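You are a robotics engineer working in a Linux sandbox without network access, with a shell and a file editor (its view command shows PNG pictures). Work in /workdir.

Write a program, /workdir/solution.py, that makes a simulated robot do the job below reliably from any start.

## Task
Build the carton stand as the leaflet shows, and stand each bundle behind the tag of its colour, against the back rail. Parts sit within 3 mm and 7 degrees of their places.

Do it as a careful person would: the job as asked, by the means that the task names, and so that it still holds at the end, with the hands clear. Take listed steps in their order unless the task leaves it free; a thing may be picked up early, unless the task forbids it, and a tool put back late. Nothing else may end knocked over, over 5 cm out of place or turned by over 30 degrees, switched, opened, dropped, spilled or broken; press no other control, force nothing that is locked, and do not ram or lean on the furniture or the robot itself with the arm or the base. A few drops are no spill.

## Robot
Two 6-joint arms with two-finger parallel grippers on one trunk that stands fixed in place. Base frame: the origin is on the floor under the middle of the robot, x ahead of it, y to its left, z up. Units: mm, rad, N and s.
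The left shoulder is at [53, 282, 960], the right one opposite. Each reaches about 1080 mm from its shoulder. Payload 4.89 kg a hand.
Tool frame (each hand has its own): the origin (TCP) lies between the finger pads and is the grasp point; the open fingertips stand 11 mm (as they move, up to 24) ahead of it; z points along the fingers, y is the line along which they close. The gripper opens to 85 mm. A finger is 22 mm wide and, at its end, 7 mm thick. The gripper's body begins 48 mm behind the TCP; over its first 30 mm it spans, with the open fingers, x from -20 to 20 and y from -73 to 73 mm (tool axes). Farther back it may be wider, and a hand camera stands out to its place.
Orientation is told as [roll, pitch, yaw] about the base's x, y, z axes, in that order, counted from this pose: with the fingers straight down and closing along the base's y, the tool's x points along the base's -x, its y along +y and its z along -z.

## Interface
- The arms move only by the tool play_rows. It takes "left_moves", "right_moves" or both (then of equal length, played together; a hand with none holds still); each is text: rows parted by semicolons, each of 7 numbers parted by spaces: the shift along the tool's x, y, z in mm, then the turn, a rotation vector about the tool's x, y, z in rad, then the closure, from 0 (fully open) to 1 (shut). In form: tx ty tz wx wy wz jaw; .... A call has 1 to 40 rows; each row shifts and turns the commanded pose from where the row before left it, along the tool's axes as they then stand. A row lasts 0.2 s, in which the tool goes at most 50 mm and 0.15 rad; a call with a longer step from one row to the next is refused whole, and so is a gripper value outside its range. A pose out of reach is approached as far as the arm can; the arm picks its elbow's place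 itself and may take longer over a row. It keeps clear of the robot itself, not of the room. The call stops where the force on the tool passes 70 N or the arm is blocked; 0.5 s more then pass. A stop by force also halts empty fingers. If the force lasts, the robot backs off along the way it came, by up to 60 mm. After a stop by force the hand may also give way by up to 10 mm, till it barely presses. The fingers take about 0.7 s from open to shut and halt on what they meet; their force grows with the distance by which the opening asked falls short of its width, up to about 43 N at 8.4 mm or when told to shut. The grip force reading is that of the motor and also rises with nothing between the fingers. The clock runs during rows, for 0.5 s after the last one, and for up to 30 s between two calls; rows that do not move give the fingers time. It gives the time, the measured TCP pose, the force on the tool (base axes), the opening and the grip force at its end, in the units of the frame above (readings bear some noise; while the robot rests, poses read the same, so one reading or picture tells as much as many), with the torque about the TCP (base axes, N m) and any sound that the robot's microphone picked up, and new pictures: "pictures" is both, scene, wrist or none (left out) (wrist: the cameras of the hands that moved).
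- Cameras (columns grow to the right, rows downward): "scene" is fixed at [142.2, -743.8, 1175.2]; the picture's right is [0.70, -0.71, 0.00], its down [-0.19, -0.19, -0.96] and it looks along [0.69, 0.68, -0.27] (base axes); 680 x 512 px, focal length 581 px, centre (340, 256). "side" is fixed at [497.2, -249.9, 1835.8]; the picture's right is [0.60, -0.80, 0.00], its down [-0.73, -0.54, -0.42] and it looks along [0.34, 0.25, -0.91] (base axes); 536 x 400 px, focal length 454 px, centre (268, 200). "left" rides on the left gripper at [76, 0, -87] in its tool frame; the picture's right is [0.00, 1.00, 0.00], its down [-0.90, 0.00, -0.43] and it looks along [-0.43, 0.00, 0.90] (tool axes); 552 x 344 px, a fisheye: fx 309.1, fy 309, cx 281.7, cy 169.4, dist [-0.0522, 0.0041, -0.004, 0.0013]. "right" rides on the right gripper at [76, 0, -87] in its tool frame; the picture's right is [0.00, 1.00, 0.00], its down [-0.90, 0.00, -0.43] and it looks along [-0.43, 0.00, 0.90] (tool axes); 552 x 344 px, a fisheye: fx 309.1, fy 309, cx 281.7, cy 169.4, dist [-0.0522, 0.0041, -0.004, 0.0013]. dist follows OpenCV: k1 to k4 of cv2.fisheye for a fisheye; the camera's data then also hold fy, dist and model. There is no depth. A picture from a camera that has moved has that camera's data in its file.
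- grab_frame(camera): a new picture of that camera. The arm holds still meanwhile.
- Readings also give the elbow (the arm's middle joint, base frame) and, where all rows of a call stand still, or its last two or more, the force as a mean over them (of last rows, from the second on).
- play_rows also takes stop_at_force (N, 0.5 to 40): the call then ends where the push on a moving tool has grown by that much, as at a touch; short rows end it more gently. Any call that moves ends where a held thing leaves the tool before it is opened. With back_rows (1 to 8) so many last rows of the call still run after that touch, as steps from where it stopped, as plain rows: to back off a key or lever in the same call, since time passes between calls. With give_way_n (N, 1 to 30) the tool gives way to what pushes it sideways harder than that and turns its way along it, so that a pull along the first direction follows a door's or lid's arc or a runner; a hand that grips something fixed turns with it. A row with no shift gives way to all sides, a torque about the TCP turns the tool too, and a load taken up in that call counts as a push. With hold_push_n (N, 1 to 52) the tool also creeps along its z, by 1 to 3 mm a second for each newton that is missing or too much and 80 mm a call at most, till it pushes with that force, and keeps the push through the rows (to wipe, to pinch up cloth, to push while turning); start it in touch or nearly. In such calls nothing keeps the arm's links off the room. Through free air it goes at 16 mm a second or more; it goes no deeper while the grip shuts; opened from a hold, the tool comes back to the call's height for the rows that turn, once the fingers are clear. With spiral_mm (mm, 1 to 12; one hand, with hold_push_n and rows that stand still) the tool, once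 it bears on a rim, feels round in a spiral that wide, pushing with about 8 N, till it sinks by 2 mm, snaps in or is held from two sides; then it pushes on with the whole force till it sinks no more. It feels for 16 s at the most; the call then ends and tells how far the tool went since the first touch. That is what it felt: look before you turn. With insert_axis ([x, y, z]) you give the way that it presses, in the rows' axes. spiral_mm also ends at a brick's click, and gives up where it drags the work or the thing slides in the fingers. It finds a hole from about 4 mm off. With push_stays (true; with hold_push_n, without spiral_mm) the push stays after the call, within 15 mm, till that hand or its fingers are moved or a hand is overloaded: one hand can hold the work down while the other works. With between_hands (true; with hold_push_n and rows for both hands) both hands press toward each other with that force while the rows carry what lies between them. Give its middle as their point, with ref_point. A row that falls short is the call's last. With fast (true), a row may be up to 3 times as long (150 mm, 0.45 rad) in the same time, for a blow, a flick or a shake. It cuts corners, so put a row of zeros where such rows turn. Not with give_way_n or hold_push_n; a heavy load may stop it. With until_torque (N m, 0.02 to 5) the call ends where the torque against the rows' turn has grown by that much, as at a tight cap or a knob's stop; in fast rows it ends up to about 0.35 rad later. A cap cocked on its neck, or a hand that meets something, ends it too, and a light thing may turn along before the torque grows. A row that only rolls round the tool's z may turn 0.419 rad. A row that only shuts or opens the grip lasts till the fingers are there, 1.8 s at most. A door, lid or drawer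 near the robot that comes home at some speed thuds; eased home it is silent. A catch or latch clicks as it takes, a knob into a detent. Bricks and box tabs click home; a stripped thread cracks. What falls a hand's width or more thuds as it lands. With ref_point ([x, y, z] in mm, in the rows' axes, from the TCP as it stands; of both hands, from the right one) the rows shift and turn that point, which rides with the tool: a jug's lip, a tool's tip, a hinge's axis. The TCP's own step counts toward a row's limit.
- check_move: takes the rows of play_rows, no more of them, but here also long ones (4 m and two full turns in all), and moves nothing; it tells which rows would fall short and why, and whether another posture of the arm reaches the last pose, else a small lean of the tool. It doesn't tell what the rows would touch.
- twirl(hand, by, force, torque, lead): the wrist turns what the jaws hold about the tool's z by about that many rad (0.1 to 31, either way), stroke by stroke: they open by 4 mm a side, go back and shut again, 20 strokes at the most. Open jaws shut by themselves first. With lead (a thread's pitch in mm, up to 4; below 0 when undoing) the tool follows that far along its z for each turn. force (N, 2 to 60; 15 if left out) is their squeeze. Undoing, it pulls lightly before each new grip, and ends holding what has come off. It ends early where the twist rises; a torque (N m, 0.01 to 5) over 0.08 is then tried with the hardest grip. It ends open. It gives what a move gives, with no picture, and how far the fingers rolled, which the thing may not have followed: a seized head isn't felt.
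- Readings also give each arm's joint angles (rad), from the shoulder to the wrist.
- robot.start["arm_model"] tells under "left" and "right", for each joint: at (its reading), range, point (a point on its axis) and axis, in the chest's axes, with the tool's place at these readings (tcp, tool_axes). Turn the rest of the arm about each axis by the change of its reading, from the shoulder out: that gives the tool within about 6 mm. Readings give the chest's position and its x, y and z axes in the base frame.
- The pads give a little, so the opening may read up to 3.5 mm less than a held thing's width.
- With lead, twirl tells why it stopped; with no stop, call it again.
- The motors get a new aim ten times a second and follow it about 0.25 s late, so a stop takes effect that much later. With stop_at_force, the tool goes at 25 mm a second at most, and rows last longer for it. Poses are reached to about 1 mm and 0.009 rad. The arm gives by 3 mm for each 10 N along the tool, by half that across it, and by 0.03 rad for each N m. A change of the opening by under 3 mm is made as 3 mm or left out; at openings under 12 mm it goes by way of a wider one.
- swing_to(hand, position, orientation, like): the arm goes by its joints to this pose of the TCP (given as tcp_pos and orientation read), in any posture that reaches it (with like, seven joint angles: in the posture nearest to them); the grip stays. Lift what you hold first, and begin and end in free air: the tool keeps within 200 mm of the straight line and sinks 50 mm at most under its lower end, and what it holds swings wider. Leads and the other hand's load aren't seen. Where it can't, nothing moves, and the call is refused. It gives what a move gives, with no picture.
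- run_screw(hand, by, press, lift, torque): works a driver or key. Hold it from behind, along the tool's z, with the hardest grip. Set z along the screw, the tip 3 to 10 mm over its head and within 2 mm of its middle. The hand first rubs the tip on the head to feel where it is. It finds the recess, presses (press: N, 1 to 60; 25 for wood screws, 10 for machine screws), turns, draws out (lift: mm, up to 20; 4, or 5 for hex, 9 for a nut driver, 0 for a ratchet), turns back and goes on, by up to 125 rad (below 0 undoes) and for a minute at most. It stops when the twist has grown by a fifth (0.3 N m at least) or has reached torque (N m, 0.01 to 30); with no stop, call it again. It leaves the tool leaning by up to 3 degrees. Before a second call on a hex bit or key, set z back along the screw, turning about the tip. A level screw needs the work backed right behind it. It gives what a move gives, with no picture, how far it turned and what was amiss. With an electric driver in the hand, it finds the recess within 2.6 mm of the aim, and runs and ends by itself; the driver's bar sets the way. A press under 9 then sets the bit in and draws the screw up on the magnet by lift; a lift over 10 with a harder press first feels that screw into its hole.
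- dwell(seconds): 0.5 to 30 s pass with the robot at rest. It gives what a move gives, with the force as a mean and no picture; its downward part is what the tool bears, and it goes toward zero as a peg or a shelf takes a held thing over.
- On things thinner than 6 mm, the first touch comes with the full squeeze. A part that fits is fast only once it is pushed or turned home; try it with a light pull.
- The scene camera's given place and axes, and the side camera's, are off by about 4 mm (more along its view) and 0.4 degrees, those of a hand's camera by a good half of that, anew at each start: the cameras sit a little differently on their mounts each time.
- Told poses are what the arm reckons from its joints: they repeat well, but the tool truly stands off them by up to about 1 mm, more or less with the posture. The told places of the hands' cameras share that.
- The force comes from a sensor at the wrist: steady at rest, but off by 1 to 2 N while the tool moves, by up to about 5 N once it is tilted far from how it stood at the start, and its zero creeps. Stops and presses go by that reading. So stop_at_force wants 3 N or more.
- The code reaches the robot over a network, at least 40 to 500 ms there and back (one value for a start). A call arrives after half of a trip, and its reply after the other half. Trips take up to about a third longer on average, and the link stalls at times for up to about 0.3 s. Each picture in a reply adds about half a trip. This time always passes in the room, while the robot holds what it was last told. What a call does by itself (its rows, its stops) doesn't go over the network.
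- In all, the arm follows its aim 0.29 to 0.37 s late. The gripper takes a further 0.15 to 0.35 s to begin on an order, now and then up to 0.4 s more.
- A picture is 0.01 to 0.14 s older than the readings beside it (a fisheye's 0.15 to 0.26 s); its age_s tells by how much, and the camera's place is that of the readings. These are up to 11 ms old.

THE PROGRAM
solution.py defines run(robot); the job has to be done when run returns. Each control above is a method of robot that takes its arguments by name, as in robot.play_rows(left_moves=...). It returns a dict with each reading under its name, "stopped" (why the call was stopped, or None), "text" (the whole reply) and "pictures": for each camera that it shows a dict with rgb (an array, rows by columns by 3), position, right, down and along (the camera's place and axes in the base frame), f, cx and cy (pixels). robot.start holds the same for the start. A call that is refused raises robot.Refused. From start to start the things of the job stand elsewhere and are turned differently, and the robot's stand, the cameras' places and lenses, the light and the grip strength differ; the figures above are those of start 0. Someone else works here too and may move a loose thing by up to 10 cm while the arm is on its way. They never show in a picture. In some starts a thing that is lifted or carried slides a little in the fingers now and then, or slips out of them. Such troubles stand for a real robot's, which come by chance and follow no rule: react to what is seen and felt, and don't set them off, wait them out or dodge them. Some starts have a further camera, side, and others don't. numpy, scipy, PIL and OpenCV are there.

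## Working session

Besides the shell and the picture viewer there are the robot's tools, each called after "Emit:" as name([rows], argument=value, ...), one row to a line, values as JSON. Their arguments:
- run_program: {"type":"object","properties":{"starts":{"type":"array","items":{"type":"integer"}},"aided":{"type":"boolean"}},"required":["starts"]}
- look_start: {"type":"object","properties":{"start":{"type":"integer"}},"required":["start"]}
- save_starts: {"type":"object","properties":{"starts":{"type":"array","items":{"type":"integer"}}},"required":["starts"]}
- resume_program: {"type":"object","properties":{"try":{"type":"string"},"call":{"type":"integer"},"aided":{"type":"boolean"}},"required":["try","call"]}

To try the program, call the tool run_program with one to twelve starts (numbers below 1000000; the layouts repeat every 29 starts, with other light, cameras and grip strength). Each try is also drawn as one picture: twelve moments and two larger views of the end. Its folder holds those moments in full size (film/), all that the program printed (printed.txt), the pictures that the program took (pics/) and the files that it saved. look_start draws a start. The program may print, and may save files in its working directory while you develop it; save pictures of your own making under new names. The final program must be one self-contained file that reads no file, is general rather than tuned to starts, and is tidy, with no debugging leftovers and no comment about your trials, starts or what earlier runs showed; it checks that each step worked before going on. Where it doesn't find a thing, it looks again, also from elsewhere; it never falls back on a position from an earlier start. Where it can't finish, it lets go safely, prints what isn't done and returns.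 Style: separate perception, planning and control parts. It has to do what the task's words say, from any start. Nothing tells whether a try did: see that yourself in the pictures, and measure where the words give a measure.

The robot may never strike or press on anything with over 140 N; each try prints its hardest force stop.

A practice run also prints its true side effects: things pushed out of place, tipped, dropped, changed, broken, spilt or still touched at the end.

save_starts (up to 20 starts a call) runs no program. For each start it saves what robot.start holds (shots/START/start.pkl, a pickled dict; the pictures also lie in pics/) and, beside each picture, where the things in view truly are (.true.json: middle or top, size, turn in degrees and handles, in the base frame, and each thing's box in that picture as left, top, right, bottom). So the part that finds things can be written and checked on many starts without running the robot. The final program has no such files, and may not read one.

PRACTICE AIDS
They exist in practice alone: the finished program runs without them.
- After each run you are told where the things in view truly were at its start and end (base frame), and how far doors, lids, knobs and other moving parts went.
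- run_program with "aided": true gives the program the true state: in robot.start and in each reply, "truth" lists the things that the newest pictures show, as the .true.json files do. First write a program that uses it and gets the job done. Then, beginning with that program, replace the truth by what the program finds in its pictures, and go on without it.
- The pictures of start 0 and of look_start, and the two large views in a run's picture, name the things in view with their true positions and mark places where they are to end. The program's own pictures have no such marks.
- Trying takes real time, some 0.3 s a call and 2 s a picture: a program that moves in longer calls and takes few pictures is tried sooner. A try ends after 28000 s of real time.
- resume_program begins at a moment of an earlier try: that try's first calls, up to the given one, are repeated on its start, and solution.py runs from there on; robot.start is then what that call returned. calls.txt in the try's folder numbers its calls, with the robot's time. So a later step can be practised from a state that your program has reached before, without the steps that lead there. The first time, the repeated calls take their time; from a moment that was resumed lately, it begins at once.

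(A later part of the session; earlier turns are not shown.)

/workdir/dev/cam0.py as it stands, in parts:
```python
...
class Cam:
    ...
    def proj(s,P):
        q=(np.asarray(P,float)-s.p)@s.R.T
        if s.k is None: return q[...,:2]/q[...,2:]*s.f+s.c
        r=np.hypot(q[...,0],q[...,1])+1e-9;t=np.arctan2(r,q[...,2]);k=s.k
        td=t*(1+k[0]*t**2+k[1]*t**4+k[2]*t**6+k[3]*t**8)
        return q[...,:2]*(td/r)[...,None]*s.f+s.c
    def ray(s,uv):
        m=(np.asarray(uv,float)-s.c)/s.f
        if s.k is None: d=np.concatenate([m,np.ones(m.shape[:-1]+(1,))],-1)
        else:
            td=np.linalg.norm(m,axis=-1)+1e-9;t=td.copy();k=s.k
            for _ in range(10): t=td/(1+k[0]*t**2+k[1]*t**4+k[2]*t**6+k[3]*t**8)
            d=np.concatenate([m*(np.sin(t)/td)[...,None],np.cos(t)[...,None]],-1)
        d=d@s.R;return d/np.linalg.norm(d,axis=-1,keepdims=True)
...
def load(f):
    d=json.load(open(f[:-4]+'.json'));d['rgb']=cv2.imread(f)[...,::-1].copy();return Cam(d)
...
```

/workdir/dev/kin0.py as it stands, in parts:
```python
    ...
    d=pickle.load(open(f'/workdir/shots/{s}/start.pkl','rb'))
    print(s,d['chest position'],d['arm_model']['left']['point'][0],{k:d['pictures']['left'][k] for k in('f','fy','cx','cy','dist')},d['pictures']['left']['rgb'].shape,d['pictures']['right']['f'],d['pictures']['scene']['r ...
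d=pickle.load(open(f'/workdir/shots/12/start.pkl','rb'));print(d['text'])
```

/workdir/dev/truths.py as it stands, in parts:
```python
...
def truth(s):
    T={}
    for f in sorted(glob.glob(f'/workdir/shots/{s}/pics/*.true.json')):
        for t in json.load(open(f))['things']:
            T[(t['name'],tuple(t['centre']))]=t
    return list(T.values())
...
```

```bash
cd /workdir; cat > /tmp/t.py <<'E'
import sys;sys.path.insert(0,'/workdir/dev')
from cam0 import *
out=[]
for f,q in(('006',[(1434-938,170),(1280-938,182),(1280-938,338),(1441-938,331)]),('003',[(438,219),(326,225),(324,343),(440,337)])):
    c=load(f'/workdir/runs/004_start0/pics/{f}_left.png')
    m=lambda d:(d@c.R.T)[...,:2]/(d@c.R.T)[...,2:]
    src=np.float32([m(c.ray(np.array(p)/1.7-0.2)) for p in q]);dst=np.float32([(-125,125),(-125,-125),(125,-125),(125,125)])
    H=cv2.getPerspectiveTransform(dst,src)
    v,u=np.meshgrid(np.arange(140,-140,-.4),np.arange(140,-140,-.4))
    h=np.stack([u,v,u*0+1],-1)@H.T;h/=h[...,2:]
    p=c.proj(c.p+h@c.R).astype('f');im=cv2.convertScaleAbs(cv2.remap(c.rgb,p[...,0],p[...,1],cv2.INTER_CUBIC),alpha=1.7)
    for t in(125,100,90,70,-20,-106,-125):
        im[int((140-t)/.4),::8]=(0,255,255);cv2.putText(im,str(t),(0,int((140-t)/.4)),0,.4,(255,0,0))
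    out.append(im)
cv2.imwrite('/workdir/dev/a.png',np.hstack(out)[...,::-1])
E
python3 /tmp/t.py
```

```text
(no output)
```

View /workdir/dev/a.png

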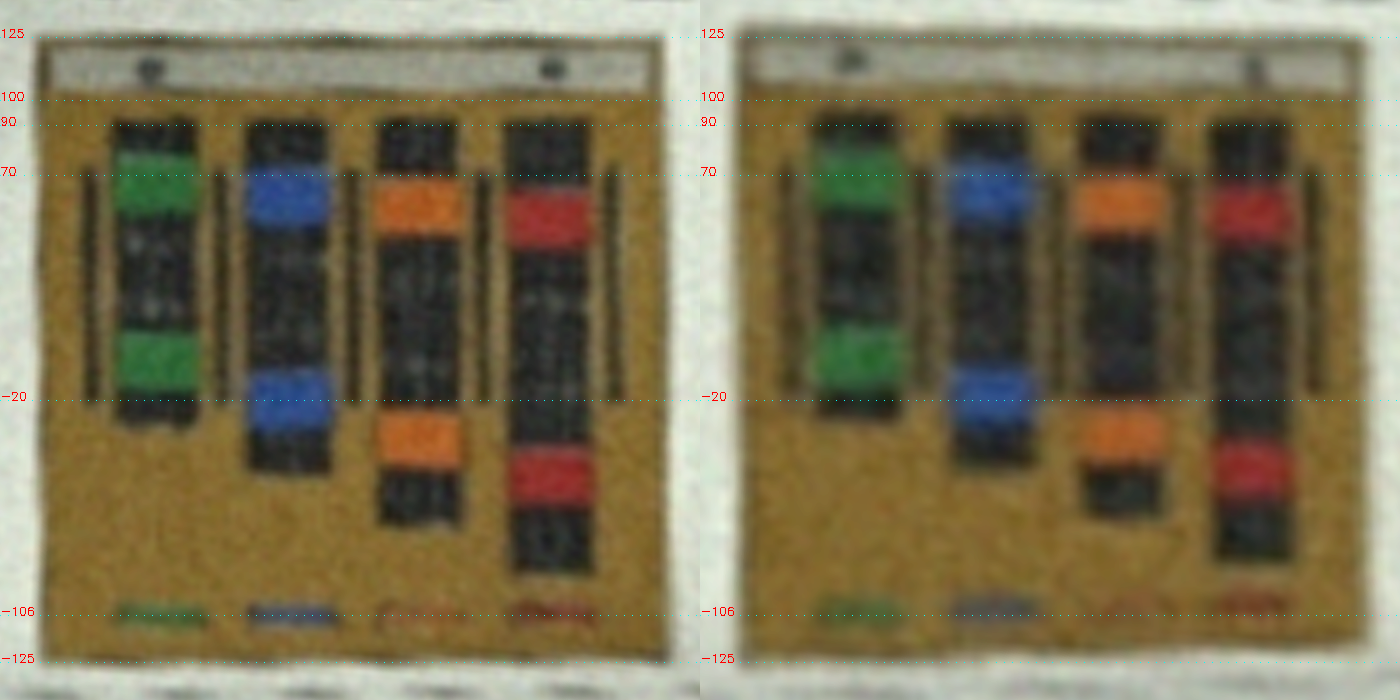

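```bash
cd /workdir
cat > /tmp/t.py <<'E'
import sys;sys.path.insert(0,'/workdir/dev')
from cam0 import *;from truths import truth
import pickle,collections
S=collections.defaultdict(list)
for s in range(29):
    d=pickle.load(open(f'/workdir/shots/{s}/start.pkl','rb'));T=truth(s);N={t['name']:t for t in T}
    for cn in('left','right'):
        c=Cam(d['pictures'][cn]);im=cv2.GaussianBlur(c.rgb,(0,0),.7).astype('f')
        def col(t,pts):
            a=np.radians(t['yaw']+90);R=np.array([[np.cos(a),-np.sin(a),0],[np.sin(a),np.cos(a),0],[0,0,1]])
            p=c.proj(np.array(pts)@R.T+t['centre']).round().astype(int);p=p[(p>2).all(1)&(p[:,0]<549)&(p[:,1]<341)]
            v=im[p[:,1],p[:,0]];v=v[v.max(1)>45]
            return np.median(v,0) if len(v)>=2 else None
        b=col(N['stand base'],[(u,v,0) for u in(-80,-60,-40) for v in(-80,-30,30,80)])
        if b is None: continue
        o={'base':b,'rail':col(N['back rail'],[(0,v,14) for v in(-50,-20,0,20,50)])}
        for k in('red','orange','green','blue'):
            t=N[k+'-banded bundle']
            if cn=='right':o[k]=col(t,[(-t['size'][1]*.28+u,v,t['size'][2]/2) for u in(-3,3) for v in(-5,0,5)])
            else:o[k+'T']=col(N[k+' size tag'],[(-3,v,z) for v in(-12,12) for z in(12,18)])
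        h=[t for t in T if t['name']=='wire hoop'][2]
        if cn=='left':o['holder']=col(h,[(u,v,-29) for u in(-20,0,20) for v in(-22,22)]);o['board']=col(h,[(u,v,-47) for u in(-185,-190) for v in(-22,0,22)])
        for k,v in o.items():
            if v is not None:S[k].append(np.r_[np.log(v[0]/v[1]),np.log(v[2]/v[1]),v[1],np.log(v[0]/v[1])-np.log(b[0]/b[1]),np.log(v[2]/v[1])-np.log(b[2]/b[1]),np.log(v[1]/b[1]),cv2.cvtColor(np.float32([[v/255]]),cv2.COLOR_RGB2HSV)[0,0,:2]])
np.set_printoptions(precision=2,suppress=True,linewidth=200)
print('lnR/G lnB/G G | rel base: R/G B/G G | hue sat')
for k,v in S.items():
    print(k,len(v));print(np.percentile(v,[5,50,95],axis=0))
E
python3 /tmp/t.py
```

```text
lnR/G lnB/G G | rel base: R/G B/G G | hue sat
base 57
[[  0.08  -0.72  92.9    0.     0.     0.    38.43   0.3 ]
 [  0.16  -0.55 125.     0.     0.     0.    43.17   0.52]
 [  0.22  -0.27 160.8    0.     0.     0.    45.75   0.59]]
rail 57
[[ -0.1   -0.02 131.2   -0.26   0.32   0.13 156.8    0.03]
 [ -0.06   0.02 155.    -0.22   0.59   0.26 197.65   0.08]
 [ -0.03   0.07 201.8   -0.17   0.72   0.34 208.96   0.15]]
redT 29
[[ 0.54 -0.34 19.3   0.37  0.36 -1.8   1.58  0.46]
 [ 1.   -0.19 28.5   0.81  0.47 -1.42  5.45  0.7 ]
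 [ 1.21 -0.05 51.5   1.01  0.61 -0.99  7.91  0.78]]
orangeT 29
[[ 0.39 -1.42 45.1   0.24 -0.76 -1.04 25.83  0.6 ]
 [ 0.56 -1.06 55.    0.38 -0.4  -0.79 28.14  0.8 ]
 [ 0.63 -0.54 63.    0.43  0.11 -0.59 29.91  0.87]]
greenT 29
[[ -0.83  -0.73  51.1   -0.99  -0.07  -0.88 112.62   0.38]
 [ -0.68  -0.6   63.5   -0.87   0.07  -0.65 122.47   0.49]
 [ -0.43  -0.44  75.8   -0.57   0.14  -0.46 133.11   0.57]]
blueT 29
[[ -0.53   0.22  37.7   -0.68   0.82  -1.15 219.21   0.29]
 [ -0.35   0.51  50.5   -0.52   1.19  -0.9  221.63   0.58]
 [ -0.11   0.64  65.8   -0.25   1.3   -0.55 225.71   0.69]]
holder 29
[[  0.03  -0.18  64.4   -0.11   0.48  -0.44  20.97   0.06]
 [  0.11  -0.12 107.    -0.08   0.55  -0.16  28.64   0.21]
 [  0.16  -0.01 160.    -0.02   0.62   0.06  35.6    0.28]]
board 29
[[  0.05  -0.3  103.7   -0.11   0.34  -0.    36.57   0.19]
 [  0.08  -0.25 128.    -0.09   0.43   0.05  42.5    0.29]
 [  0.14  -0.17 170.1   -0.07   0.48   0.18  46.17   0.34]]
red 19
[[  0.83  -0.05  33.8    0.75   0.25  -1.23   0.     0.56]
 [  0.93   0.    46.     0.79   0.46  -1.06   1.57   0.61]
 [  1.05   0.06  54.3    0.89   0.57  -0.94 359.19   0.66]]
orange 27
[[  0.4   -0.67  69.95   0.29  -0.29  -0.46  22.6    0.54]
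 [  0.47  -0.55  91.     0.34  -0.14  -0.35  24.69   0.64]
 [  0.53  -0.39 110.55   0.38   0.08  -0.23  26.97   0.7 ]]
green 28
[[ -0.77  -0.51  72.9   -0.9   -0.17  -0.44 129.4    0.43]
 [ -0.67  -0.44  95.    -0.79  -0.05  -0.29 134.45   0.49]
 [ -0.57  -0.35 113.47  -0.69   0.13  -0.21 145.28   0.54]]
blue 16
[[ -0.65   0.27  46.5   -0.78   0.57  -0.89 211.15   0.42]
 [ -0.52   0.6   60.75  -0.66   1.03  -0.68 220.85   0.67]
 [ -0.24   0.71  69.    -0.38   1.22  -0.58 222.31   0.74]]
```

```bash
cd /workdir; mkdir -p src
cat > src/a_geometry.py <<'E'
"""Builds the carton stand as its leaflet shows and stands the four bundles in it.

The parts of the program, in order:
  geometry    poses, boxes, the kit as the leaflet gives it, the arm and the hand
  perception  finds the parts in the hand cameras' pictures and fits their shapes to the edges
  planning    chooses grasps, viewpoints and paths that are in reach and keep clear
  control     plays the planned motions on the robot
  job         takes the leaflet's steps in order and checks each one
Units are mm, rad and N. A pose is a 4 x 4 matrix in the robot's base frame.
"""
import itertools
from collections import namedtuple
from functools import lru_cache

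import cv2
import numpy as np
from scipy.spatial.transform import Rotation

# ======================================================================================
# Geometry
# ======================================================================================

X, Y, Z = np.eye(3)
DEG = np.pi / 180
HANDS = ("left", "right")


def unit(v):
    return v / (np.linalg.norm(v, axis=-1, keepdims=True) + 1e-12)


def turn(rotvec):
    return cv2.Rodrigues(np.asarray(rotvec, float))[0]


def rotvec_of(rotation):
    return Rotation.from_matrix(rotation).as_rotvec()


def pose(position=(0, 0, 0), rotation=np.eye(3)):
    matrix = np.eye(4)
    matrix[:3, :3], matrix[:3, 3] = rotation, position
    return matrix


def inverse(a):
    return pose(-a[:3, :3].T @ a[:3, 3], a[:3, :3].T)


def apply(a, points):
    return np.asarray(points, float) @ a[:3, :3].T + a[:3, 3]


def shifted(a, shift):
    return pose(a[:3, 3] + shift, a[:3, :3])


def nudged(a, twist):
    """The pose shifted by twist[:3] and turned about its own origin by twist[3:]."""
    return pose(a[:3, 3] + twist[:3], turn(twist[3:]) @ a[:3, :3])


def twist_between(a, b):
    return np.r_[b[:3, 3] - a[:3, 3], rotvec_of(b[:3, :3] @ a[:3, :3].T)]


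def gap_between(a, b):
    """The distance and the angle between two poses."""
    twist = twist_between(a, b)
    return np.linalg.norm(twist[:3]), np.linalg.norm(twist[3:])


def frame(y_axis, z_axis):
    """The rotation with this z axis whose y axis lies nearest to the given one."""
    x_axis = unit(np.cross(y_axis, z_axis))
    return np.column_stack([x_axis, np.cross(unit(z_axis), x_axis), unit(z_axis)])


class Boxes:
    """A set of oriented boxes."""

    def __init__(self, centres=(), halves=(), axes=None):
        self.centres = np.array(centres, float).reshape(-1, 3)
        self.halves = np.array(halves, float).reshape(-1, 3)
        self.axes = np.tile(np.eye(3), (len(self.centres), 1, 1)) if axes is None else axes

    @staticmethod
    def spanning(*spans):
        """Boxes along the axes, each given as (x0, x1, y0, y1, z0, z1)."""
        spans = np.array(spans, float).reshape(-1, 3, 2)
        return Boxes(spans.mean(2), abs(spans[..., 1] - spans[..., 0]) / 2)

    @staticmethod
    def bar(a, b, across, width, thickness):
        """One box from a to b, of this width along the direction across."""
        a, b = np.array(a, float), np.array(b, float)
        halves = [thickness / 2, width / 2, np.linalg.norm(b - a) / 2]
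        return Boxes((a + b) / 2, halves, frame(across, b - a)[None])

    @staticmethod
    def joined(sets):
        sets = [Boxes(), *sets]
        return Boxes(*(np.concatenate([getattr(s, name) for s in sets]) for name in ("centres", "halves", "axes")))

    def at(self, where):
        return Boxes(apply(where, self.centres), self.halves, where[:3, :3] @ self.axes)

    def grown(self, by):
        return Boxes(self.centres, self.halves + by, self.axes)

    def only(self, keep):
        return Boxes(self.centres[keep], self.halves[keep], self.axes[keep])

    def _local(self, points):
        return (points[None] - self.centres[:, None]) @ self.axes

    def distances(self, points):
        """Signed distance from each box (rows) to each point (columns)."""
        excess = abs(self._local(points)) - self.halves[:, None]
        outside = np.maximum(excess, 0)
        return np.sqrt(np.einsum("bpk,bpk->bp", outside, outside)) + np.minimum(excess.max(2), 0)

    def hides(self, eye, points):
        """Which points have a box between them and the eye."""
        start = self._local(eye[None])
        way = self._local(points) - start + 1e-9
        first, second = (-self.halves[:, None] - start) / way, (self.halves[:, None] - start) / way
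        enter, leave = np.minimum(first, second).max(2), np.maximum(first, second).min(2)
        return ((enter < leave) & (enter < 1) & (leave > 0)).any(0)

    def corners(self):
        signs = np.array(list(itertools.product((-1, 1), repeat=3)))
        return self.centres[:, None] + (signs * self.halves[:, None]) @ self.axes.transpose(0, 2, 1)

    def skin(self, spacing):
        """Points spread over the boxes' faces."""
        points = []
        for centre, half, axes in zip(self.centres, self.halves, self.axes):
            ticks = [np.linspace(-1, 1, int(np.ceil(2 * h / spacing)) + 1) for h in half]
            grid = np.stack(np.meshgrid(*ticks), -1).reshape(-1, 3)
            points.append(centre + (grid[abs(grid).max(1) > 0.999] * half) @ axes.T)
        return np.concatenate(points)


E
cat > src/b_kit.py <<'E'
# ---- The kit -------------------------------------------------------------------------
# Each part's origin is the middle of its foot, the base's the middle of its top. As built,
# x points from the tags to the back rail, y to the left and z up.

BASE_HALF, BASE_THICKNESS = 125.0, 20.0
HOLE_ROWS, HOLE_COLUMNS, HOLE_RADIUS, HOLE_DEPTH = (-20.0, 70.0), (104.0, 52.0, 0.0, -52.0, -104.0), 3.4, 18.0
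SLOT_ROW, SLOT_HALF, SLOT_DEPTH = -106.0, (3.5, 17.5), 18.0
PIN_ROW, PIN_OFFSET, PIN_RADIUS, PIN_HEIGHT = 112.0, 80.0, 4.0, 20.0
HOOP_HALF_SPAN, HOOP_HEIGHT, HOOP_BEND, WIRE_RADIUS = 45.0, 86.0, 12.0, 3.0
RAIL_SIZE, RAIL_HOLE_RADIUS = (18.0, 240.0, 28.0), 4.5
TAG_SIZE = (6.0, 34.0, 50.0)
BUNDLE_THICKNESS, BAND_AT, BAND_WIDTH = 34.0, 0.28, 24.0
BAYS = {"green": 78.0, "blue": 26.0, "orange": -26.0, "red": -78.0}
BUNDLE_SIZES = {"green": (125.0, 100.0), "blue": (145.0, 110.0), "orange": (165.0, 122.0), "red": (185.0, 136.0)}
HOLDER_FLOOR, HOLDER_TOP = 4.0, 18.0  # over the board: where hoops and tags stand, and the holders' tops
BOARD_THICKNESS = 8.0

FLAT, WIRE, TIP = range(3)


class Shape:
    """What a part looks like: boxes for its body, and points on the edges that a camera can see."""

    def __init__(self, kind, tint, boxes, symmetric=True):
        self.kind, self.tint, self.boxes, self.symmetric = kind, tint, boxes, symmetric
        self.faces, self.wires, self.openings, self._samples = [], [], [], []

    def _edge(self, point, along, outward, normal=(0, 0, 0), beside=(0, 0, 0), form=FLAT, tint=None):
        self._samples.append((point, along, outward, normal, beside, form, tint or self.tint))

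    def rectangle(self, centre, half_a, half_b, folds=(False, False), opening=False, tint=None, spacing=4.0):
        """A face of the part's tint, or an opening in one; its normal is half_a x half_b.

        folds tells, for the sides at +-half_a and +-half_b, whether the tint goes on round the corner.
        """
        centre, normal = np.array(centre, float), unit(np.cross(half_a, half_b))
        corners = centre + np.array([half_a + half_b, half_a - half_b, -half_a - half_b, half_b - half_a])
        (self.openings if opening else self.faces).append((corners, normal))
        for out, along, fold in ((half_a, half_b, folds[0]), (half_b, half_a, folds[1])):
            count = max(2, round(2 * np.linalg.norm(along) / spacing))
            for side, step in itertools.product((1, -1), (np.arange(count) + 0.5) * 2 / count - 1):
                outward = side * unit(out)
                self._edge(centre + side * out + step * along, unit(along), -outward if opening else outward,
                           normal, outward * fold, tint=tint)

    def hole(self, centre, radius, normal=Z, tint=None):
        angles = np.arange(10) * 2 * np.pi / 10
        spokes = np.outer(np.cos(angles), X) + np.outer(np.sin(angles), Y)
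        self.openings.append((centre + radius * spokes, normal))
        for spoke in spokes:
            self._edge(centre + radius * spoke, np.cross(normal, spoke), -spoke, normal, tint=tint)

    def block(self, centre, half, open_along_x=False, spacing=4.0):
        """A box in the part's tint; without its two ends along x it is a band."""
        for axis, side in itertools.product(range(int(open_along_x), 3), (1, -1)):
            a, b = (axis + 1) % 3, (axis + 2) % 3
            folds = tuple(not (open_along_x and k == 0) for k in (a, b))
            self.rectangle(centre + side * half[axis] * np.eye(3)[axis], side * half[a] * np.eye(3)[a],
                           half[b] * np.eye(3)[b], folds, spacing=spacing)

    def wire(self, path, spacing=4.0):
        """A round wire along the path, with round ends."""
        for a, b in zip(path, path[1:]):
            self.wires.append(np.array([a, b]))
            count = max(1, round(np.linalg.norm(b - a) / spacing))
            for side, step in itertools.product((1, -1), (np.arange(count) + 0.5) / count):
                self._edge(a + step * (b - a), side * unit(b - a), (0, 0, 0), form=WIRE)
        for end, inner in ((path[0], path[1]), (path[-1], path[-2])):
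            for _ in range(3):
                self._edge(end, (0, 0, 0), unit(end - inner), form=TIP)

    def finished(self):
        columns = [np.array(column) for column in zip(*self._samples)]
        self.points, self.along, self.outward, self.normals, self.beside, self.forms, self.tints = columns
        self.skin = self.boxes.skin(6.0 if self.kind in ("hoop", "tag") else 12.0)
        corners = self.boxes.corners().reshape(-1, 3)
        self.middle = (corners.min(0) + corners.max(0)) / 2
        return self


def standing_box(size):
    return Boxes(Z * size[2] / 2, np.array(size) / 2)


def base_shape():
    pins = [(PIN_ROW - PIN_RADIUS, PIN_ROW + PIN_RADIUS, y - PIN_RADIUS, y + PIN_RADIUS, 0, PIN_HEIGHT)
            for y in (PIN_OFFSET, -PIN_OFFSET)]
    plate = (-BASE_HALF, BASE_HALF, -BASE_HALF, BASE_HALF, -BASE_THICKNESS, 0)
    shape = Shape("base", "yellow", Boxes.spanning(plate, *pins), symmetric=False)
    shape.rectangle((0, 0, 0), BASE_HALF * X, BASE_HALF * Y, spacing=12.0)
    for x, y in itertools.product(HOLE_ROWS, HOLE_COLUMNS):
        shape.hole(np.array([x, y, 0]), HOLE_RADIUS, tint="bright")
    for y in BAYS.values():
        shape.rectangle((SLOT_ROW, y, 0), SLOT_HALF[0] * X, SLOT_HALF[1] * Y, opening=True, tint="bright", spacing=5.0)
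    return shape.finished()


def hoop_shape():
    bar, r = HOOP_HEIGHT - WIRE_RADIUS, WIRE_RADIUS
    half = [np.array([HOOP_HALF_SPAN, 0, r])]
    for angle in np.linspace(0, np.pi / 2, 5):
        half.append(np.array([HOOP_HALF_SPAN - HOOP_BEND * (1 - np.cos(angle)), 0, bar - HOOP_BEND * (1 - np.sin(angle))]))
    path = half + [point * [-1, 1, 1] for point in half[::-1]]
    outline = [path[0] - r * Z, path[1], path[5], path[6], path[10], path[11] - r * Z]
    shape = Shape("hoop", "dark", Boxes.joined(Boxes.bar(a, b, Y, 2 * r, 2 * r) for a, b in zip(outline, outline[1:])))
    shape.wire(path)
    return shape.finished()


def rail_shape():
    shape = Shape("rail", "grey", standing_box(RAIL_SIZE))
    shape.block(Z * RAIL_SIZE[2] / 2, np.array(RAIL_SIZE) / 2, spacing=6.0)
    for y, (z, normal) in itertools.product((PIN_OFFSET, -PIN_OFFSET), ((RAIL_SIZE[2], Z), (0, -Z))):
        shape.hole(np.array([0, y, z]), RAIL_HOLE_RADIUS, normal, tint="bright")
    return shape.finished()


def tag_shape(colour):
    shape = Shape("tag", colour, standing_box(TAG_SIZE), symmetric=False)
    shape.block(Z * TAG_SIZE[2] / 2, np.array(TAG_SIZE) / 2, spacing=2.5)
    return shape.finished()


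def bundle_shape(colour):
    length, height = BUNDLE_SIZES[colour]
    shape = Shape("bundle", colour, standing_box((length, BUNDLE_THICKNESS, height)))
    for side in (1, -1):
        shape.block(np.array([side * BAND_AT * length, 0, height / 2]),
                    np.array([BAND_WIDTH, BUNDLE_THICKNESS, height]) / 2, open_along_x=True)
    return shape.finished()


class Part:
    """One thing of the kit and where it was last seen."""

    def __init__(self, name, shape, where=None):
        self.name, self.shape, self.pose = name, shape, where
        self.holder = Boxes()  # the piece of the holder that it stands or stood in
        self.seat = None  # its place in the base's frame, once it has been put there

    @property
    def kind(self):
        return self.shape.kind

    def boxes(self):
        return self.shape.boxes.at(self.pose)

    def middle(self):
        return apply(self.pose, self.shape.middle)


E
cat > src/c_robot.py <<'E'
# ---- The arm and the hand ------------------------------------------------------------

SHOULDERS = {"left": np.array([60.0, 420.0, 960.0]), "right": np.array([60.0, -420.0, 960.0])}
UPPER_ARM, FOREARM, WRIST_LINK, WRIST_TO_TCP = 425.0, 392.0, 100.0, 242.0
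WRIST_INSET, FOREARM_INSET = 134.0, 7.0
FINGERS_DOWN = np.diag([-1.0, 1.0, -1.0])
FULL_GAP = 85.0
CAMERA_ON_TOOL = pose((76, 0, -87), np.column_stack([Y, unit(np.array([-0.902, 0, -0.431])),
                                                     unit(np.array([-0.431, 0, 0.902]))]))

Posture = namedtuple("Posture", "stretch bend roll joints")


def posture(hand, tool):
    """How the arm stands, elbow up, for a pose of its tool.

    stretch is the distance that the upper arm and the forearm span, bend the sine of the middle
    wrist joint, roll the last joint's angle, joints the points from the elbow to the gripper.
    """
    inward = -1.0 if hand == "left" else 1.0
    pointing = tool[:3, 2]
    centre = tool[:3, 3] - WRIST_TO_TCP * pointing - SHOULDERS[hand]
    heading = np.arctan2(centre[1], centre[0]) - inward * np.arcsin(min(1.0, WRIST_INSET / np.hypot(*centre[:2])))
    ahead = np.array([np.cos(heading), np.sin(heading), 0])
    aside = np.array([-ahead[1], ahead[0], 0])
    link = np.array([-pointing[2] * aside[1], pointing[2] * aside[0], pointing[0] * aside[1] - pointing[1] * aside[0]])
    bend = np.linalg.norm(link)
    link = link / (bend + 1e-9)
    wrist = centre - WRIST_LINK * link
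    stretch = np.hypot(wrist @ ahead, wrist[2])
    cosine = (stretch ** 2 + UPPER_ARM ** 2 - FOREARM ** 2) / (2 * stretch * UPPER_ARM)
    rise = np.arctan2(wrist[2], wrist @ ahead) + np.arccos(np.clip(cosine, -1, 1))
    elbow = UPPER_ARM * (np.cos(rise) * ahead + np.sin(rise) * Z) + inward * FOREARM_INSET * aside
    joints = [elbow, wrist - inward * (WRIST_INSET - FOREARM_INSET) * aside, wrist, centre, centre + 130 * pointing]
    roll = np.arctan2(link @ tool[:3, 1], -link @ tool[:3, 0])
    return Posture(stretch, bend, roll, np.array(joints) + SHOULDERS[hand])


def arm_balls(hand, tool):
    """The forearm and the wrist as centres and radii of balls."""
    elbow, forearm_end, wrist, centre, flange = posture(hand, tool).joints
    chains = [(elbow, forearm_end, 10), (forearm_end + 20 * unit(forearm_end - wrist), wrist, 5),
              (wrist + 15 * unit(wrist - centre), centre, 4), (centre + 25 * unit(centre - flange), flange, 6)]
    centres = np.concatenate([np.linspace(a, b, count) for a, b, count in chains])
    return centres, np.r_[np.full(19, 46.0), np.full(6, 42.0)]


def arm_boxes(hand, tool):
    joints = posture(hand, tool).joints
    bars = [Boxes.bar(a - 40 * unit(b - a), b + 40 * unit(b - a), unit(np.cross(b - a, Z + 0.01 * X)), 84, 84)
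            for a, b in zip(joints[:3], joints[1:4])]
    return Boxes.joined(bars + [Boxes.spanning((-38, 38, -38, 38, -300, -160)).at(tool)])


def fingertip(gap):
    """How far the fingertips stand ahead of the TCP at this opening."""
    return 24.3 - 57.5 * (1 - np.sqrt(1 - ((gap / 2 - 5.5) / 57.5) ** 2))


@lru_cache(maxsize=None)
def gripper_boxes(gap):
    """The gripper in its tool frame, for an opening in whole mm; the last box is the camera."""
    tip, inner = fingertip(gap), gap / 2
    elbow_y, elbow_z = np.interp(gap, (0, 43, 85), (57, 62, 63)), np.interp(gap, (0, 43, 85), (-65, -77, -90))
    parts = []
    for s in (1, -1):
        parts += [Boxes.spanning((-11, 11, s * inner, s * (inner + 7.5), tip - 38, tip),
                                 (-10, 10, s * (inner + 7.5), s * (inner + 13.5), tip - 41, tip - 5.5),
                                 (-15, 15, s * (inner + 1), s * (inner + 31), tip - 54, tip - 42)),
                  Boxes.bar((0, s * (inner + 26), tip - 47), (0, s * elbow_y, elbow_z), X, 27, 12),
                  Boxes.bar((0, s * (inner + 8), tip - 52), (0, s * 13, -77), X, 39, 13),
                  Boxes.bar((0, s * (elbow_y + 6), elbow_z), (0, s * 30, -84), X, 27, 16)]
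    parts += [Boxes.spanning((-19, 19, -26, 26, -103, -49), (-19, 19, -42, 42, -103, -70),
                             (-36, 36, -36, 36, -160, -103), (-55, -31, -19, 19, -121, -84)),
              Boxes.bar((38, 0, -123), (70, 0, -109), Y, 16, 9),
              Boxes([0, 0, -12], [20, 13, 13]).at(CAMERA_ON_TOOL)]
    return Boxes.joined(parts)


@lru_cache(maxsize=None)
def gripper_skin(gap):
    boxes = gripper_boxes(gap)
    fingers = boxes.centres[:, 2] > -42
    return np.concatenate([boxes.only(fingers).skin(6.0), boxes.only(~fingers).skin(14.0)])


class Arm:
    """Where an arm stands, what it holds and how its camera truly sits on it."""

    def __init__(self, hand):
        self.hand, self.tool, self.gap = hand, None, FULL_GAP
        self.held, self.in_hand = None, None  # the part, and its pose in the tool frame
        self.camera_fix = np.eye(4)

    def boxes(self, with_camera=True):
        gripper = gripper_boxes(round(self.gap))
        gripper = gripper if with_camera else gripper.only(slice(0, -2))
        return Boxes.joined([gripper.at(self.tool), arm_boxes(self.hand, self.tool)])


E
cat > src/d_perception.py <<'E'
# ======================================================================================
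# Perception
# ======================================================================================

# For each tint: the mix of red, green and blue that is high on it, and the least step that counts as an edge.
TINTS = {"yellow": ((0.6, 0.4, -1.0), 7.0), "bright": ((0.5, 0.5, 0.0), 12.0), "dark": ((-1.3, 0.0, 0.3), 12.0),
         "grey": ((-1.0, 0.0, 1.1), 7.0), "red": ((1.0, -1.25, 0.0), 8.0), "orange": ((1.0, -1.2, 0.0), 6.0),
         "green": ((-1.0, 1.0, 0.0), 9.0), "blue": ((-1.0, 0.0, 1.0), 10.0)}
HUES = {"yellow": (43, 10), "red": (2, 11), "orange": (25, 7), "green": (130, 35), "blue": (220, 25)}

# How far a fit may move a pose, as standard deviations of its twist.
RESTING = np.array([30, 30, 1.0, 0.005, 0.005, 0.3])
STANDING_LOOSE = np.array([30, 30, 1.0, 0.03, 0.03, 0.3])
FREE = np.array([10, 10, 10, 0.15, 0.15, 0.15])
ARM_ERROR = np.array([0.6, 0.6, 0.6, 0.001, 0.001, 0.001])
MOUNT_ERROR = np.array([3, 3, 4, 0.006, 0.006, 0.006])


class Lens:
    """A camera's projection, in its own axes: right, down, along."""

    def __init__(self, picture):
        self.focal = np.array([picture["f"], picture.get("fy", picture["f"])])
        self.centre = np.array([picture["cx"], picture["cy"]])
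        self.terms = np.r_[np.asarray(picture["dist"], float)[::-1], 1.0]
        self.size = np.array(picture["rgb"].shape[1::-1])

    def project(self, points):
        radius = np.hypot(points[..., 0], points[..., 1]) + 1e-9
        angle = np.minimum(np.arctan2(radius, points[..., 2]), 1.4)
        scale = angle * np.polyval(self.terms, angle ** 2) / radius
        return points[..., :2] * scale[..., None] * self.focal + self.centre

    def shows(self, pixels, border=4):
        return ((pixels > border) & (pixels < self.size - 1 - border)).all(-1)


class View:
    """One picture of a hand camera, with the camera's pose and the robot's own parts in its way."""

    def __init__(self, picture, arm, arms):
        self.hand, self.lens = arm.hand, Lens(picture)
        axes = frame(np.array(picture["down"], float), np.array(picture["along"], float))
        self.told = pose(picture["position"], axes)
        self.pose = self.told @ arm.camera_fix
        self.blind = Boxes.joined(other.boxes(with_camera=other is not arm) for other in arms)
        rgb = cv2.GaussianBlur(np.asarray(picture["rgb"], np.float32), (0, 0), 0.6)
        self.rgb = rgb * (150 / max(np.percentile(rgb[..., 1], 90), 30))
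        self._channels, self._likeness = {}, {}

    def project(self, points, camera=None):
        return self.lens.project(apply(inverse(self.pose if camera is None else camera), points))

    def channel(self, tint):
        if tint not in self._channels:
            self._channels[tint] = self.rgb @ np.float32(TINTS[tint][0])
        return self._channels[tint]

    def likeness(self, tint):
        """From 0 to about 1: how much each pixel looks like the tint."""
        if tint not in self._likeness:
            hue, _, value = cv2.split(cv2.cvtColor(cv2.GaussianBlur(self.rgb, (0, 0), 0.8), cv2.COLOR_RGB2HSV))
            if tint in HUES:
                middle, width = HUES[tint]
                saturation = np.ptp(self.rgb, axis=2) / (value + 15)
                like = np.exp(-0.5 * (((hue - middle + 180) % 360 - 180) / width) ** 2) * (saturation - 0.15) / 0.4
                if tint in ("red", "orange"):
                    like *= np.clip((self.channel(tint) / (value + 15) - 0.02) / 0.15, 0, 1)
            elif tint == "grey":
                like = (2 * self.rgb[..., 2] - self.rgb[..., 0] - 60) / 100
            else:
                like = (self.channel(tint) + 130) / 80
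            self._likeness[tint] = np.clip(like, 0, 1).astype(np.float32)
        return self._likeness[tint]


def sample(image, pixels):
    pixels = np.asarray(pixels, np.float32)
    return cv2.remap(image, pixels[..., 0], pixels[..., 1], cv2.INTER_LINEAR, borderMode=cv2.BORDER_REPLICATE)


def outline(shape, where, eye, blockers):
    """The shape's edge points that the eye sees, with their directions along and across the edge."""
    rotation = where[:3, :3]
    points = apply(where, shape.points)
    along, outward = shape.along @ rotation.T, shape.outward @ rotation.T
    sight = unit(points - eye)
    wire, tip = shape.forms == WIRE, shape.forms == TIP
    outward[wire] = unit(np.cross(along[wire], sight[wire]))
    along[tip] = unit(np.cross(outward[tip], sight[tip]))
    outward[tip] = np.cross(sight[tip], along[tip])
    points[wire | tip] += WIRE_RADIUS * outward[wire | tip]
    facing = -np.einsum("ij,ij->i", shape.normals @ rotation.T, sight)
    beside = -np.einsum("ij,ij->i", shape.beside @ rotation.T, sight)
    seen = (wire | tip | ((facing > 0) & (beside <= 0))) & (np.linalg.norm(np.cross(along, sight), axis=1) > 0.3)
    index = np.flatnonzero(seen)
    hiding = Boxes.joined([blockers.grown(1.2), shape.boxes.at(where).grown(-1.0)])
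    index = index[~hiding.hides(eye, points[index])]
    return index, points[index], along[index], outward[index]


Edges = namedtuple("Edges", "points slope miss found scale")


def find_edges(view, camera, shape, where, blockers, reach):
    """Looks across each visible edge of the shape, reach mm to both sides, for that edge in the picture.

    For each edge point: slope is how its picture moves outward as it shifts, miss how many pixels
    farther out the edge was found, found whether it was, and scale the pixels that 1 mm takes.
    """
    index, points, along, outward = outline(shape, where, camera[:3, 3], blockers)
    pixels = view.project(points, camera)
    keep = view.lens.shows(pixels)
    index, points, along, outward, pixels = (a[keep] for a in (index, points, along, outward, pixels))
    if not len(index):
        return Edges(points, points, np.zeros(0), np.zeros(0, bool), np.zeros(0))
    motion = np.stack([view.project(points + 0.1 * axis, camera) - pixels for axis in (X, Y, Z)], -1) / 0.1
    tangent = unit(np.einsum("nij,nj->ni", motion, along))
    across = tangent[:, ::-1] * [1, -1]
    across *= np.sign(np.einsum("ni,nij,nj->n", across, motion, outward))[:, None]
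    slope = np.einsum("ni,nij->nj", across, motion)
    scale = np.linalg.norm(slope, axis=1)
    span = np.clip(reach * scale, 2.0, 30.0)
    steps = np.arange(-np.ceil(span.max()) - 1.5, np.ceil(span.max()) + 1.6, 0.5)
    line = pixels[:, None] + steps[:, None] * across[:, None]
    profile, least = np.zeros(line.shape[:2]), np.zeros(len(index))
    for tint in set(shape.tints[index]):
        rows = shape.tints[index] == tint
        profile[rows] = np.mean([sample(view.channel(tint), line[rows] + k * tangent[rows, None]) for k in (-1, 0, 1)], 0)
        least[rows] = TINTS[tint][1]
    drop, steps = profile[:, :-4] - profile[:, 4:], steps[2:-2]
    peaks = (drop[:, 1:-1] >= drop[:, :-2]) & (drop[:, 1:-1] > drop[:, 2:]) & (abs(steps[1:-1]) <= span[:, None])
    worth = np.where(peaks, drop[:, 1:-1] * np.exp(-0.5 * (steps[1:-1] / (0.8 * span[:, None])) ** 2), 0)
    best, rows = worth.argmax(1) + 1, np.arange(len(index))
    before, top, after = (drop[rows, best + k] for k in (-1, 0, 1))
    miss = steps[best] + np.clip(0.25 * (after - before) / np.maximum(2 * top - before - after, 1e-6), -0.25, 0.25)
    return Edges(points, slope, miss, (worth.max(1) > 0) & (top > least), scale)


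def lever(edges, origin):
    """How each edge point's picture moves with a twist about the origin."""
    return np.hstack([edges.slope, np.cross(edges.points - origin, edges.slope)])


Fit = namedtuple("Fit", "pose support count spread")


def fit(views, items, others, reaches=(6, 4, 2.5, 1.5, 1), mounts=None):
    """Fits the poses of shapes to the edges in the views, all together; gives a Fit for each.

    items are (shape, first guess, leeway) and others the boxes that may hide them. Each view's own
    pose gives by the arm's error. With mounts, a dict, the cameras' true places on the hands are
    fitted too and entered there. support is the share of the visible edge points that were found,
    count their number, spread the standard deviation of the pose's twist.
    """
    hands = sorted({view.hand for view in views}) if mounts is not None else []
    leeway = np.concatenate([item[2] for item in items] + [ARM_ERROR] * len(views) + [MOUNT_ERROR] * len(hands))
    state = np.zeros((len(leeway) // 6, 6))
    for reach in (*reaches, None):
        poses = [nudged(item[1], twist) for item, twist in zip(items, state)]
        normal, pull = np.diag(leeway ** -2.0), -state.ravel() / leeway ** 2
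        hits, counts = np.zeros(len(items)), np.zeros(len(items))
        for (v, view), (i, (shape, _, _)) in itertools.product(enumerate(views, len(items)), enumerate(items)):
            m = len(items) + len(views) + hands.index(view.hand) if hands else None
            camera = nudged(view.pose @ nudged(np.eye(4), state[m]) if hands else view.pose, state[v])
            rest = [item[0].boxes.at(where) for k, (item, where) in enumerate(zip(items, poses)) if k != i]
            edges = find_edges(view, camera, shape, poses[i], Boxes.joined([others, view.blind, *rest]), reach or 1)
            rows = np.zeros((len(edges.miss), *state.shape))
            rows[:, i], rows[:, v] = lever(edges, poses[i][:3, 3]), -lever(edges, camera[:3, 3])
            if hands:
                rows[:, m] = rows[:, v] @ np.kron(np.eye(2), camera[:3, :3])
            rows = rows.reshape(len(rows), state.size)
            width = np.maximum(0.4 * (reach or 1) * edges.scale, 0.8)
            weight = edges.found / (1 + (edges.miss / width) ** 2) ** 2
            normal += (rows.T * weight) @ rows
            pull += rows.T @ (weight * edges.miss)
            hits[i] += (edges.found & (abs(edges.miss) < np.maximum(0.8 * edges.scale, 1.2))).sum()
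            counts[i] += len(weight)
        if reach:
            state += np.linalg.solve(normal, pull).reshape(-1, 6)
    if hands:
        mounts.update({hand: nudged(np.eye(4), twist) for hand, twist in zip(hands, state[-len(hands):])})
    spread = np.sqrt(np.diag(np.linalg.inv(normal))).reshape(-1, 6)
    return [Fit(poses[i], hits[i] / max(counts[i], 1), counts[i], spread[i]) for i in range(len(items))]


def top_pattern(shape, rest, heading, cell):
    """The shape from above as a template that sums to zero, and the height of what it shows."""
    rotation = turn(heading * Z) @ rest
    tops = [corners @ rotation.T for corners, normal in shape.faces if (rotation @ normal)[2] > 0.9]
    wires = [ends @ rotation.T for ends in shape.wires]
    height = max(piece[:, 2].max() for piece in tops + wires)
    half = int((np.linalg.norm(shape.boxes.corners().reshape(-1, 3) @ rest[:2].T, axis=1).max() + 16) / cell)
    inside, body = np.zeros((2, 2 * half + 1, 2 * half + 1), np.uint8)

    def pixels(points):
        return np.round((points[:, :2] / cell + half) * 16).astype(np.int32)

    for corners in tops:
        cv2.fillConvexPoly(inside, pixels(corners), 1, shift=4)
    for corners, normal in shape.openings:
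        if (rotation @ normal)[2] > 0.9:
            cv2.fillConvexPoly(inside, pixels(corners @ rotation.T), 0, shift=4)
    for ends in wires:
        if ends[:, 2].min() > height - 2:
            cv2.polylines(inside, [pixels(ends)], False, 1, max(1, int(2 * WIRE_RADIUS / cell) - 1), shift=4)
    for corners in shape.boxes.corners():
        cv2.fillConvexPoly(body, cv2.convexHull(pixels(corners @ rotation.T)), 1, shift=4)
    ring = int(10 / cell) * 2 + 1
    outside = cv2.dilate(body, np.ones((ring, ring), np.uint8)) * (1 - inside)
    return (inside / inside.sum() - outside / outside.sum()).astype(np.float32), height


def search(views, shape, rest, level, area, count, others=Boxes()):
    """First guesses at the shape's pose, best first, where it lies turned by rest on a top at this level.

    area is (x0, x1, y0, y1). The views are laid flat at the height of the shape's top and compared
    with its pattern at every heading.
    """
    cell = {"base": 4.0, "rail": 3.0, "bundle": 3.0}.get(shape.kind, 2.0)
    origin_z = level - (shape.boxes.corners().reshape(-1, 3) @ rest[2]).min()
    template, height = top_pattern(shape, rest, 0, cell)
    pad = len(template) // 2
    xs, ys = (np.arange(low - pad * cell, high + pad * cell, cell) for low, high in (area[:2], area[2:]))
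    plane = np.stack([*np.meshgrid(xs, ys), np.full((len(ys), len(xs)), origin_z + height)], -1)
    total, weights = np.zeros((2, *plane.shape[:2]), np.float32)
    for view in views:
        pixels = view.project(plane)
        coarse, hiding = plane[::4, ::4], Boxes.joined([view.blind, others]).grown(1.2)
        hidden = np.array([hiding.hides(view.pose[:3, 3], row) for row in coarse], np.float32)
        clear = cv2.resize(hidden, plane.shape[1::-1]) < 0.1
        weight = view.lens.shows(pixels) * clear * (300 / np.linalg.norm(plane - view.pose[:3, 3], axis=2)) ** 2
        total += weight * sample(view.likeness(shape.tint), pixels)
        weights += weight
    flat = (total + 0.03 * total.sum() / max(weights.sum(), 1e-6)) / (weights + 0.03)
    step = {"base": 5, "rail": 3, "tag": 12}.get(shape.kind, 6) * DEG
    upright = rest[2, 2] > 0.9
    headings = np.arange(0, np.pi / 2 if shape.kind == "base" else np.pi if upright else 2 * np.pi, step)
    scores = np.array([cv2.matchTemplate(flat.astype(np.float32), top_pattern(shape, rest, heading, cell)[0], cv2.TM_CCORR)
                       for heading in headings])
    best, which = scores.max(0), scores.argmax(0)
    guesses = []
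    while len(guesses) < count and best.max() > 0.08:
        row, column = np.unravel_index(best.argmax(), best.shape)
        rotation = turn(headings[which[row, column]] * Z) @ rest
        guesses.append(pose((xs[column + pad], ys[row + pad], origin_z), rotation))
        cv2.circle(best, (int(column), int(row)), int(14 / cell), 0, -1)
    return guesses


E
cat > dev/build.sh <<'E'
#!/bin/bash
# build.sh [final]: concatenates src into solution.py (with dev hooks unless final)
cd /workdir; cat src/*.py > dev/main.py
if [ "$1" = final ]; then cp dev/main.py solution.py; else cat dev/main.py dev/hooks.py ${1:+dev/$1.py} > solution.py; fi
E
chmod +x dev/build.sh; touch dev/hooks.py; dev/build.sh
cat > dev/util.py <<'E'
import sys;sys.path.insert(0,'/workdir/dev')
from main import *
import main,json,pickle,glob,time
np.set_printoptions(precision=2,suppress=True,linewidth=200)
def loadview(f,gap=85,fix=None):
    d=json.load(open(f[:-4]+'.json'));d['rgb']=cv2.imread(f)[...,::-1].copy()
    a=Arm('left' if 'left' in f else 'right');a.gap=gap
    if fix: a.camera_fix=fix[a.hand]
    a.tool=pose(d['position'],frame(np.array(d['down']),np.array(d['along'])))@inverse(CAMERA_ON_TOOL)
    v=View(d,a,[a]);v.tool=a.tool;return v
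def draw(v,items,others=Boxes(),s=2,crop=None,boxes=False):
    im=cv2.resize(np.clip(v.rgb*1.1,0,255).astype('u1'),None,fx=s,fy=s,interpolation=cv2.INTER_CUBIC)
    for k,(sh,w) in enumerate(items):
        rest=[a.boxes.at(b) for j,(a,b) in enumerate(items) if j!=k]
        e=find_edges(v,v.pose,sh,w,Boxes.joined([others,v.blind,*rest]),1)
        for p,f,m in zip(v.project(e.points),e.found,e.miss):
            cv2.circle(im,tuple(np.round((p+.5)*s-.5).astype(int)),1,(0,255,0) if f and abs(m)<1.2 else (255,0,255),-1)
    if boxes:
        for p in v.project(v.blind.only(slice(0,14)).skin(5)): cv2.circle(im,tuple(np.round((p+.5)*s).astype(int)),0,(0,255,255),-1)
    if crop: im=im[crop[1]*s:crop[3]*s,crop[0]*s:crop[2]*s]
    return im[...,::-1].copy()
def tile(ims,cols,out='/workdir/dev/a.png'):
    h=max(i.shape[0] for i in ims);w=max(i.shape[1] for i in ims)
    S=np.zeros(((len(ims)+cols-1)//cols*h,cols*w,3),'u1')
    for k,i in enumerate(ims): S[k//cols*h:k//cols*h+i.shape[0],k%cols*w:k%cols*w+i.shape[1]]=i
    cv2.imwrite(out,S)
def P6(p): return np.r_[p[:3,3],rotvec_of(p[:3,:3])/DEG]
E
cat > /tmp/t.py <<'E'
import sys;sys.path.insert(0,'/workdir/dev')
from util import *
base=base_shape();B=pose((898,-81,778),turn(2*DEG*Z))
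r4='/workdir/runs/004_start0/pics/';r5='/workdir/runs/005_start0/pics/';r6='/workdir/runs/006_start0/pics/'
F=[(r4+f+'.png',85) for f in '003_left 006_left 009_left 012_left 016_right 018_right 020_right 023_right 026_right'.split()]+[(r5+'052_right.png',43),(r5+'067_right.png',38),(r5+'073_right.png',18),(r6+'002_left.png',25),(r6+'007_left.png',6),(r6+'014_left.png',6),(r6+'017_right.png',85),(r6+'019_right.png',85)]
V=[loadview(f,g) for f,g in F];m={}
t=time.time();r=fit(V,[(base,B,RESTING*[1,1,10,1,1,1])],Boxes(),mounts=m,reaches=(8,6,4,2.5,1.5,1,1))[0];print(time.time()-t)
print(P6(r.pose),r.support,r.count,r.spread);print({h:P6(x) for h,x in m.items()})
pickle.dump(m,open('/tmp/m0.pkl','wb'))
V=[loadview(f,g,m) for f,g in F]
for v,f in zip(V,F):
    q=fit([v],[(base,r.pose,RESTING*[1,1,10,1,1,1])],Boxes())[0];print(f[0][-13:],P6(q.pose),'%.2f'%q.support,q.count)
hoop=hoop_shape();rail=rail_shape()
t=time.time()
for g in search(V[2:4]+V[4:6],hoop,np.eye(3),762,(600,1050,-600,500),8):
    q=fit(V[2:6],[(hoop,g,STANDING_LOOSE)],Boxes.spanning((600,1100,-600,600,700,776)))[0];print('hoop',P6(g),P6(q.pose),'%.2f'%q.support,q.count)
print(time.time()-t)
it=[(base,r.pose),(rail,B@pose((-165,0,-20)))]+[(hoop,B@pose((20,180+45*i,-16))) for i in range(5)]+[(tag_shape(c),B@pose((-110,173+64*i,-16))) for i,c in enumerate('orange green red blue'.split())]+[(bundle_shape(c),B@pose((-10,-175.5-66*i,-20))) for i,c in enumerate('orange green red blue'.split())]
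O=Boxes.spanning((600,1100,60,600,700,776))
tile([draw(V[k],it,O,boxes=k==3) for k in(3,8)],1)
E
python3 /tmp/t.py
```

```text
0.26847195625305176
[898.32 -81.7  780.35   0.04   0.03   2.  ] 0.9888851465139777 2969.0 [0.35 0.46 1.1  0.   0.   0.  ]
{'left': array([-0.34,  0.02,  0.86,  0.02,  0.09,  0.03]), 'right': array([-0.27,  0.62, -2.68, -0.39, -0.12,  0.19])}
/003_left.png [898.97 -81.41 780.37  -0.02  -0.01   1.98] 1.00 140.0
/006_left.png [898.34 -81.1  780.37   0.05   0.02   2.07] 1.00 81.0
/009_left.png [897.85 -81.85 780.13  -0.01  -0.04   2.03] 1.00 242.0
/012_left.png [898.   -81.99 780.49   0.04  -0.01   2.04] 1.00 137.0
016_right.png [897.69 -81.86 780.09   0.06   0.08   2.02] 1.00 230.0
018_right.png [898.55 -81.85 780.61   0.06   0.01   2.  ] 1.00 191.0
020_right.png [898.81 -81.47 780.61   0.05  -0.03   2.  ] 1.00 193.0
023_right.png [898.12 -81.25 780.29   0.05   0.07   2.01] 1.00 128.0
026_right.png [898.25 -82.08 780.02   0.11   0.09   2.03] 1.00 224.0
052_right.png [898.6  -81.5  779.7    0.11  -0.01   2.02] 1.00 253.0
067_right.png [898.44 -81.49 780.29   0.1   -0.02   2.  ] 1.00 187.0
073_right.png [898.34 -81.35 780.4    0.08  -0.04   1.99] 1.00 131.0
/002_left.png [898.3  -81.96 780.25   0.     0.04   1.99] 1.00 130.0
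/007_left.png [898.79 -81.84 780.32   0.     0.01   2.03] 1.00 107.0
/014_left.png [898.28 -81.82 780.64   0.04   0.08   1.99] 0.91 141.0
017_right.png [898.28 -82.04 780.25  -0.03   0.03   1.99] 0.92 248.0
019_right.png [898.23 -82.04 780.4    0.01   0.06   2.02] 1.00 202.0
hoop [906. 278. 762.   0.   0.   0.] [904.51 278.41 761.81  -0.2    0.36   2.18] 0.88 151.0
hoop [906. 188. 762.   0.   0.   0.] [908.47 188.37 761.65  -0.23   0.07   1.93] 0.92 292.0
hoop [904. 232. 762.   0.   0.   0.] [906.59 233.77 761.64   0.07   0.36   2.07] 0.89 266.0
hoop [910. 144. 762.   0.   0.   6.] [910.02 143.5  761.76  -0.11   0.23   1.97] 0.90 272.0
hoop [890. 188. 762.   0.   0.   0.] [889.83 187.77 761.74  -0.13  -0.29   1.9 ] 0.56 311.0
hoop [890. 278. 762.   0.   0.   0.] [889.22 273.78 762.51  -2.4   -0.81   1.37] 0.32 157.0
hoop [914. 100. 762.   0.   0.   6.] [911.35  98.3  761.72  -0.19   0.33   2.01] 0.92 243.0
hoop [918. 234. 762.   0.   0.   0.] [916.73 236.81 761.33   1.9   -1.26   1.04] 0.55 259.0
0.4324781894683838
```

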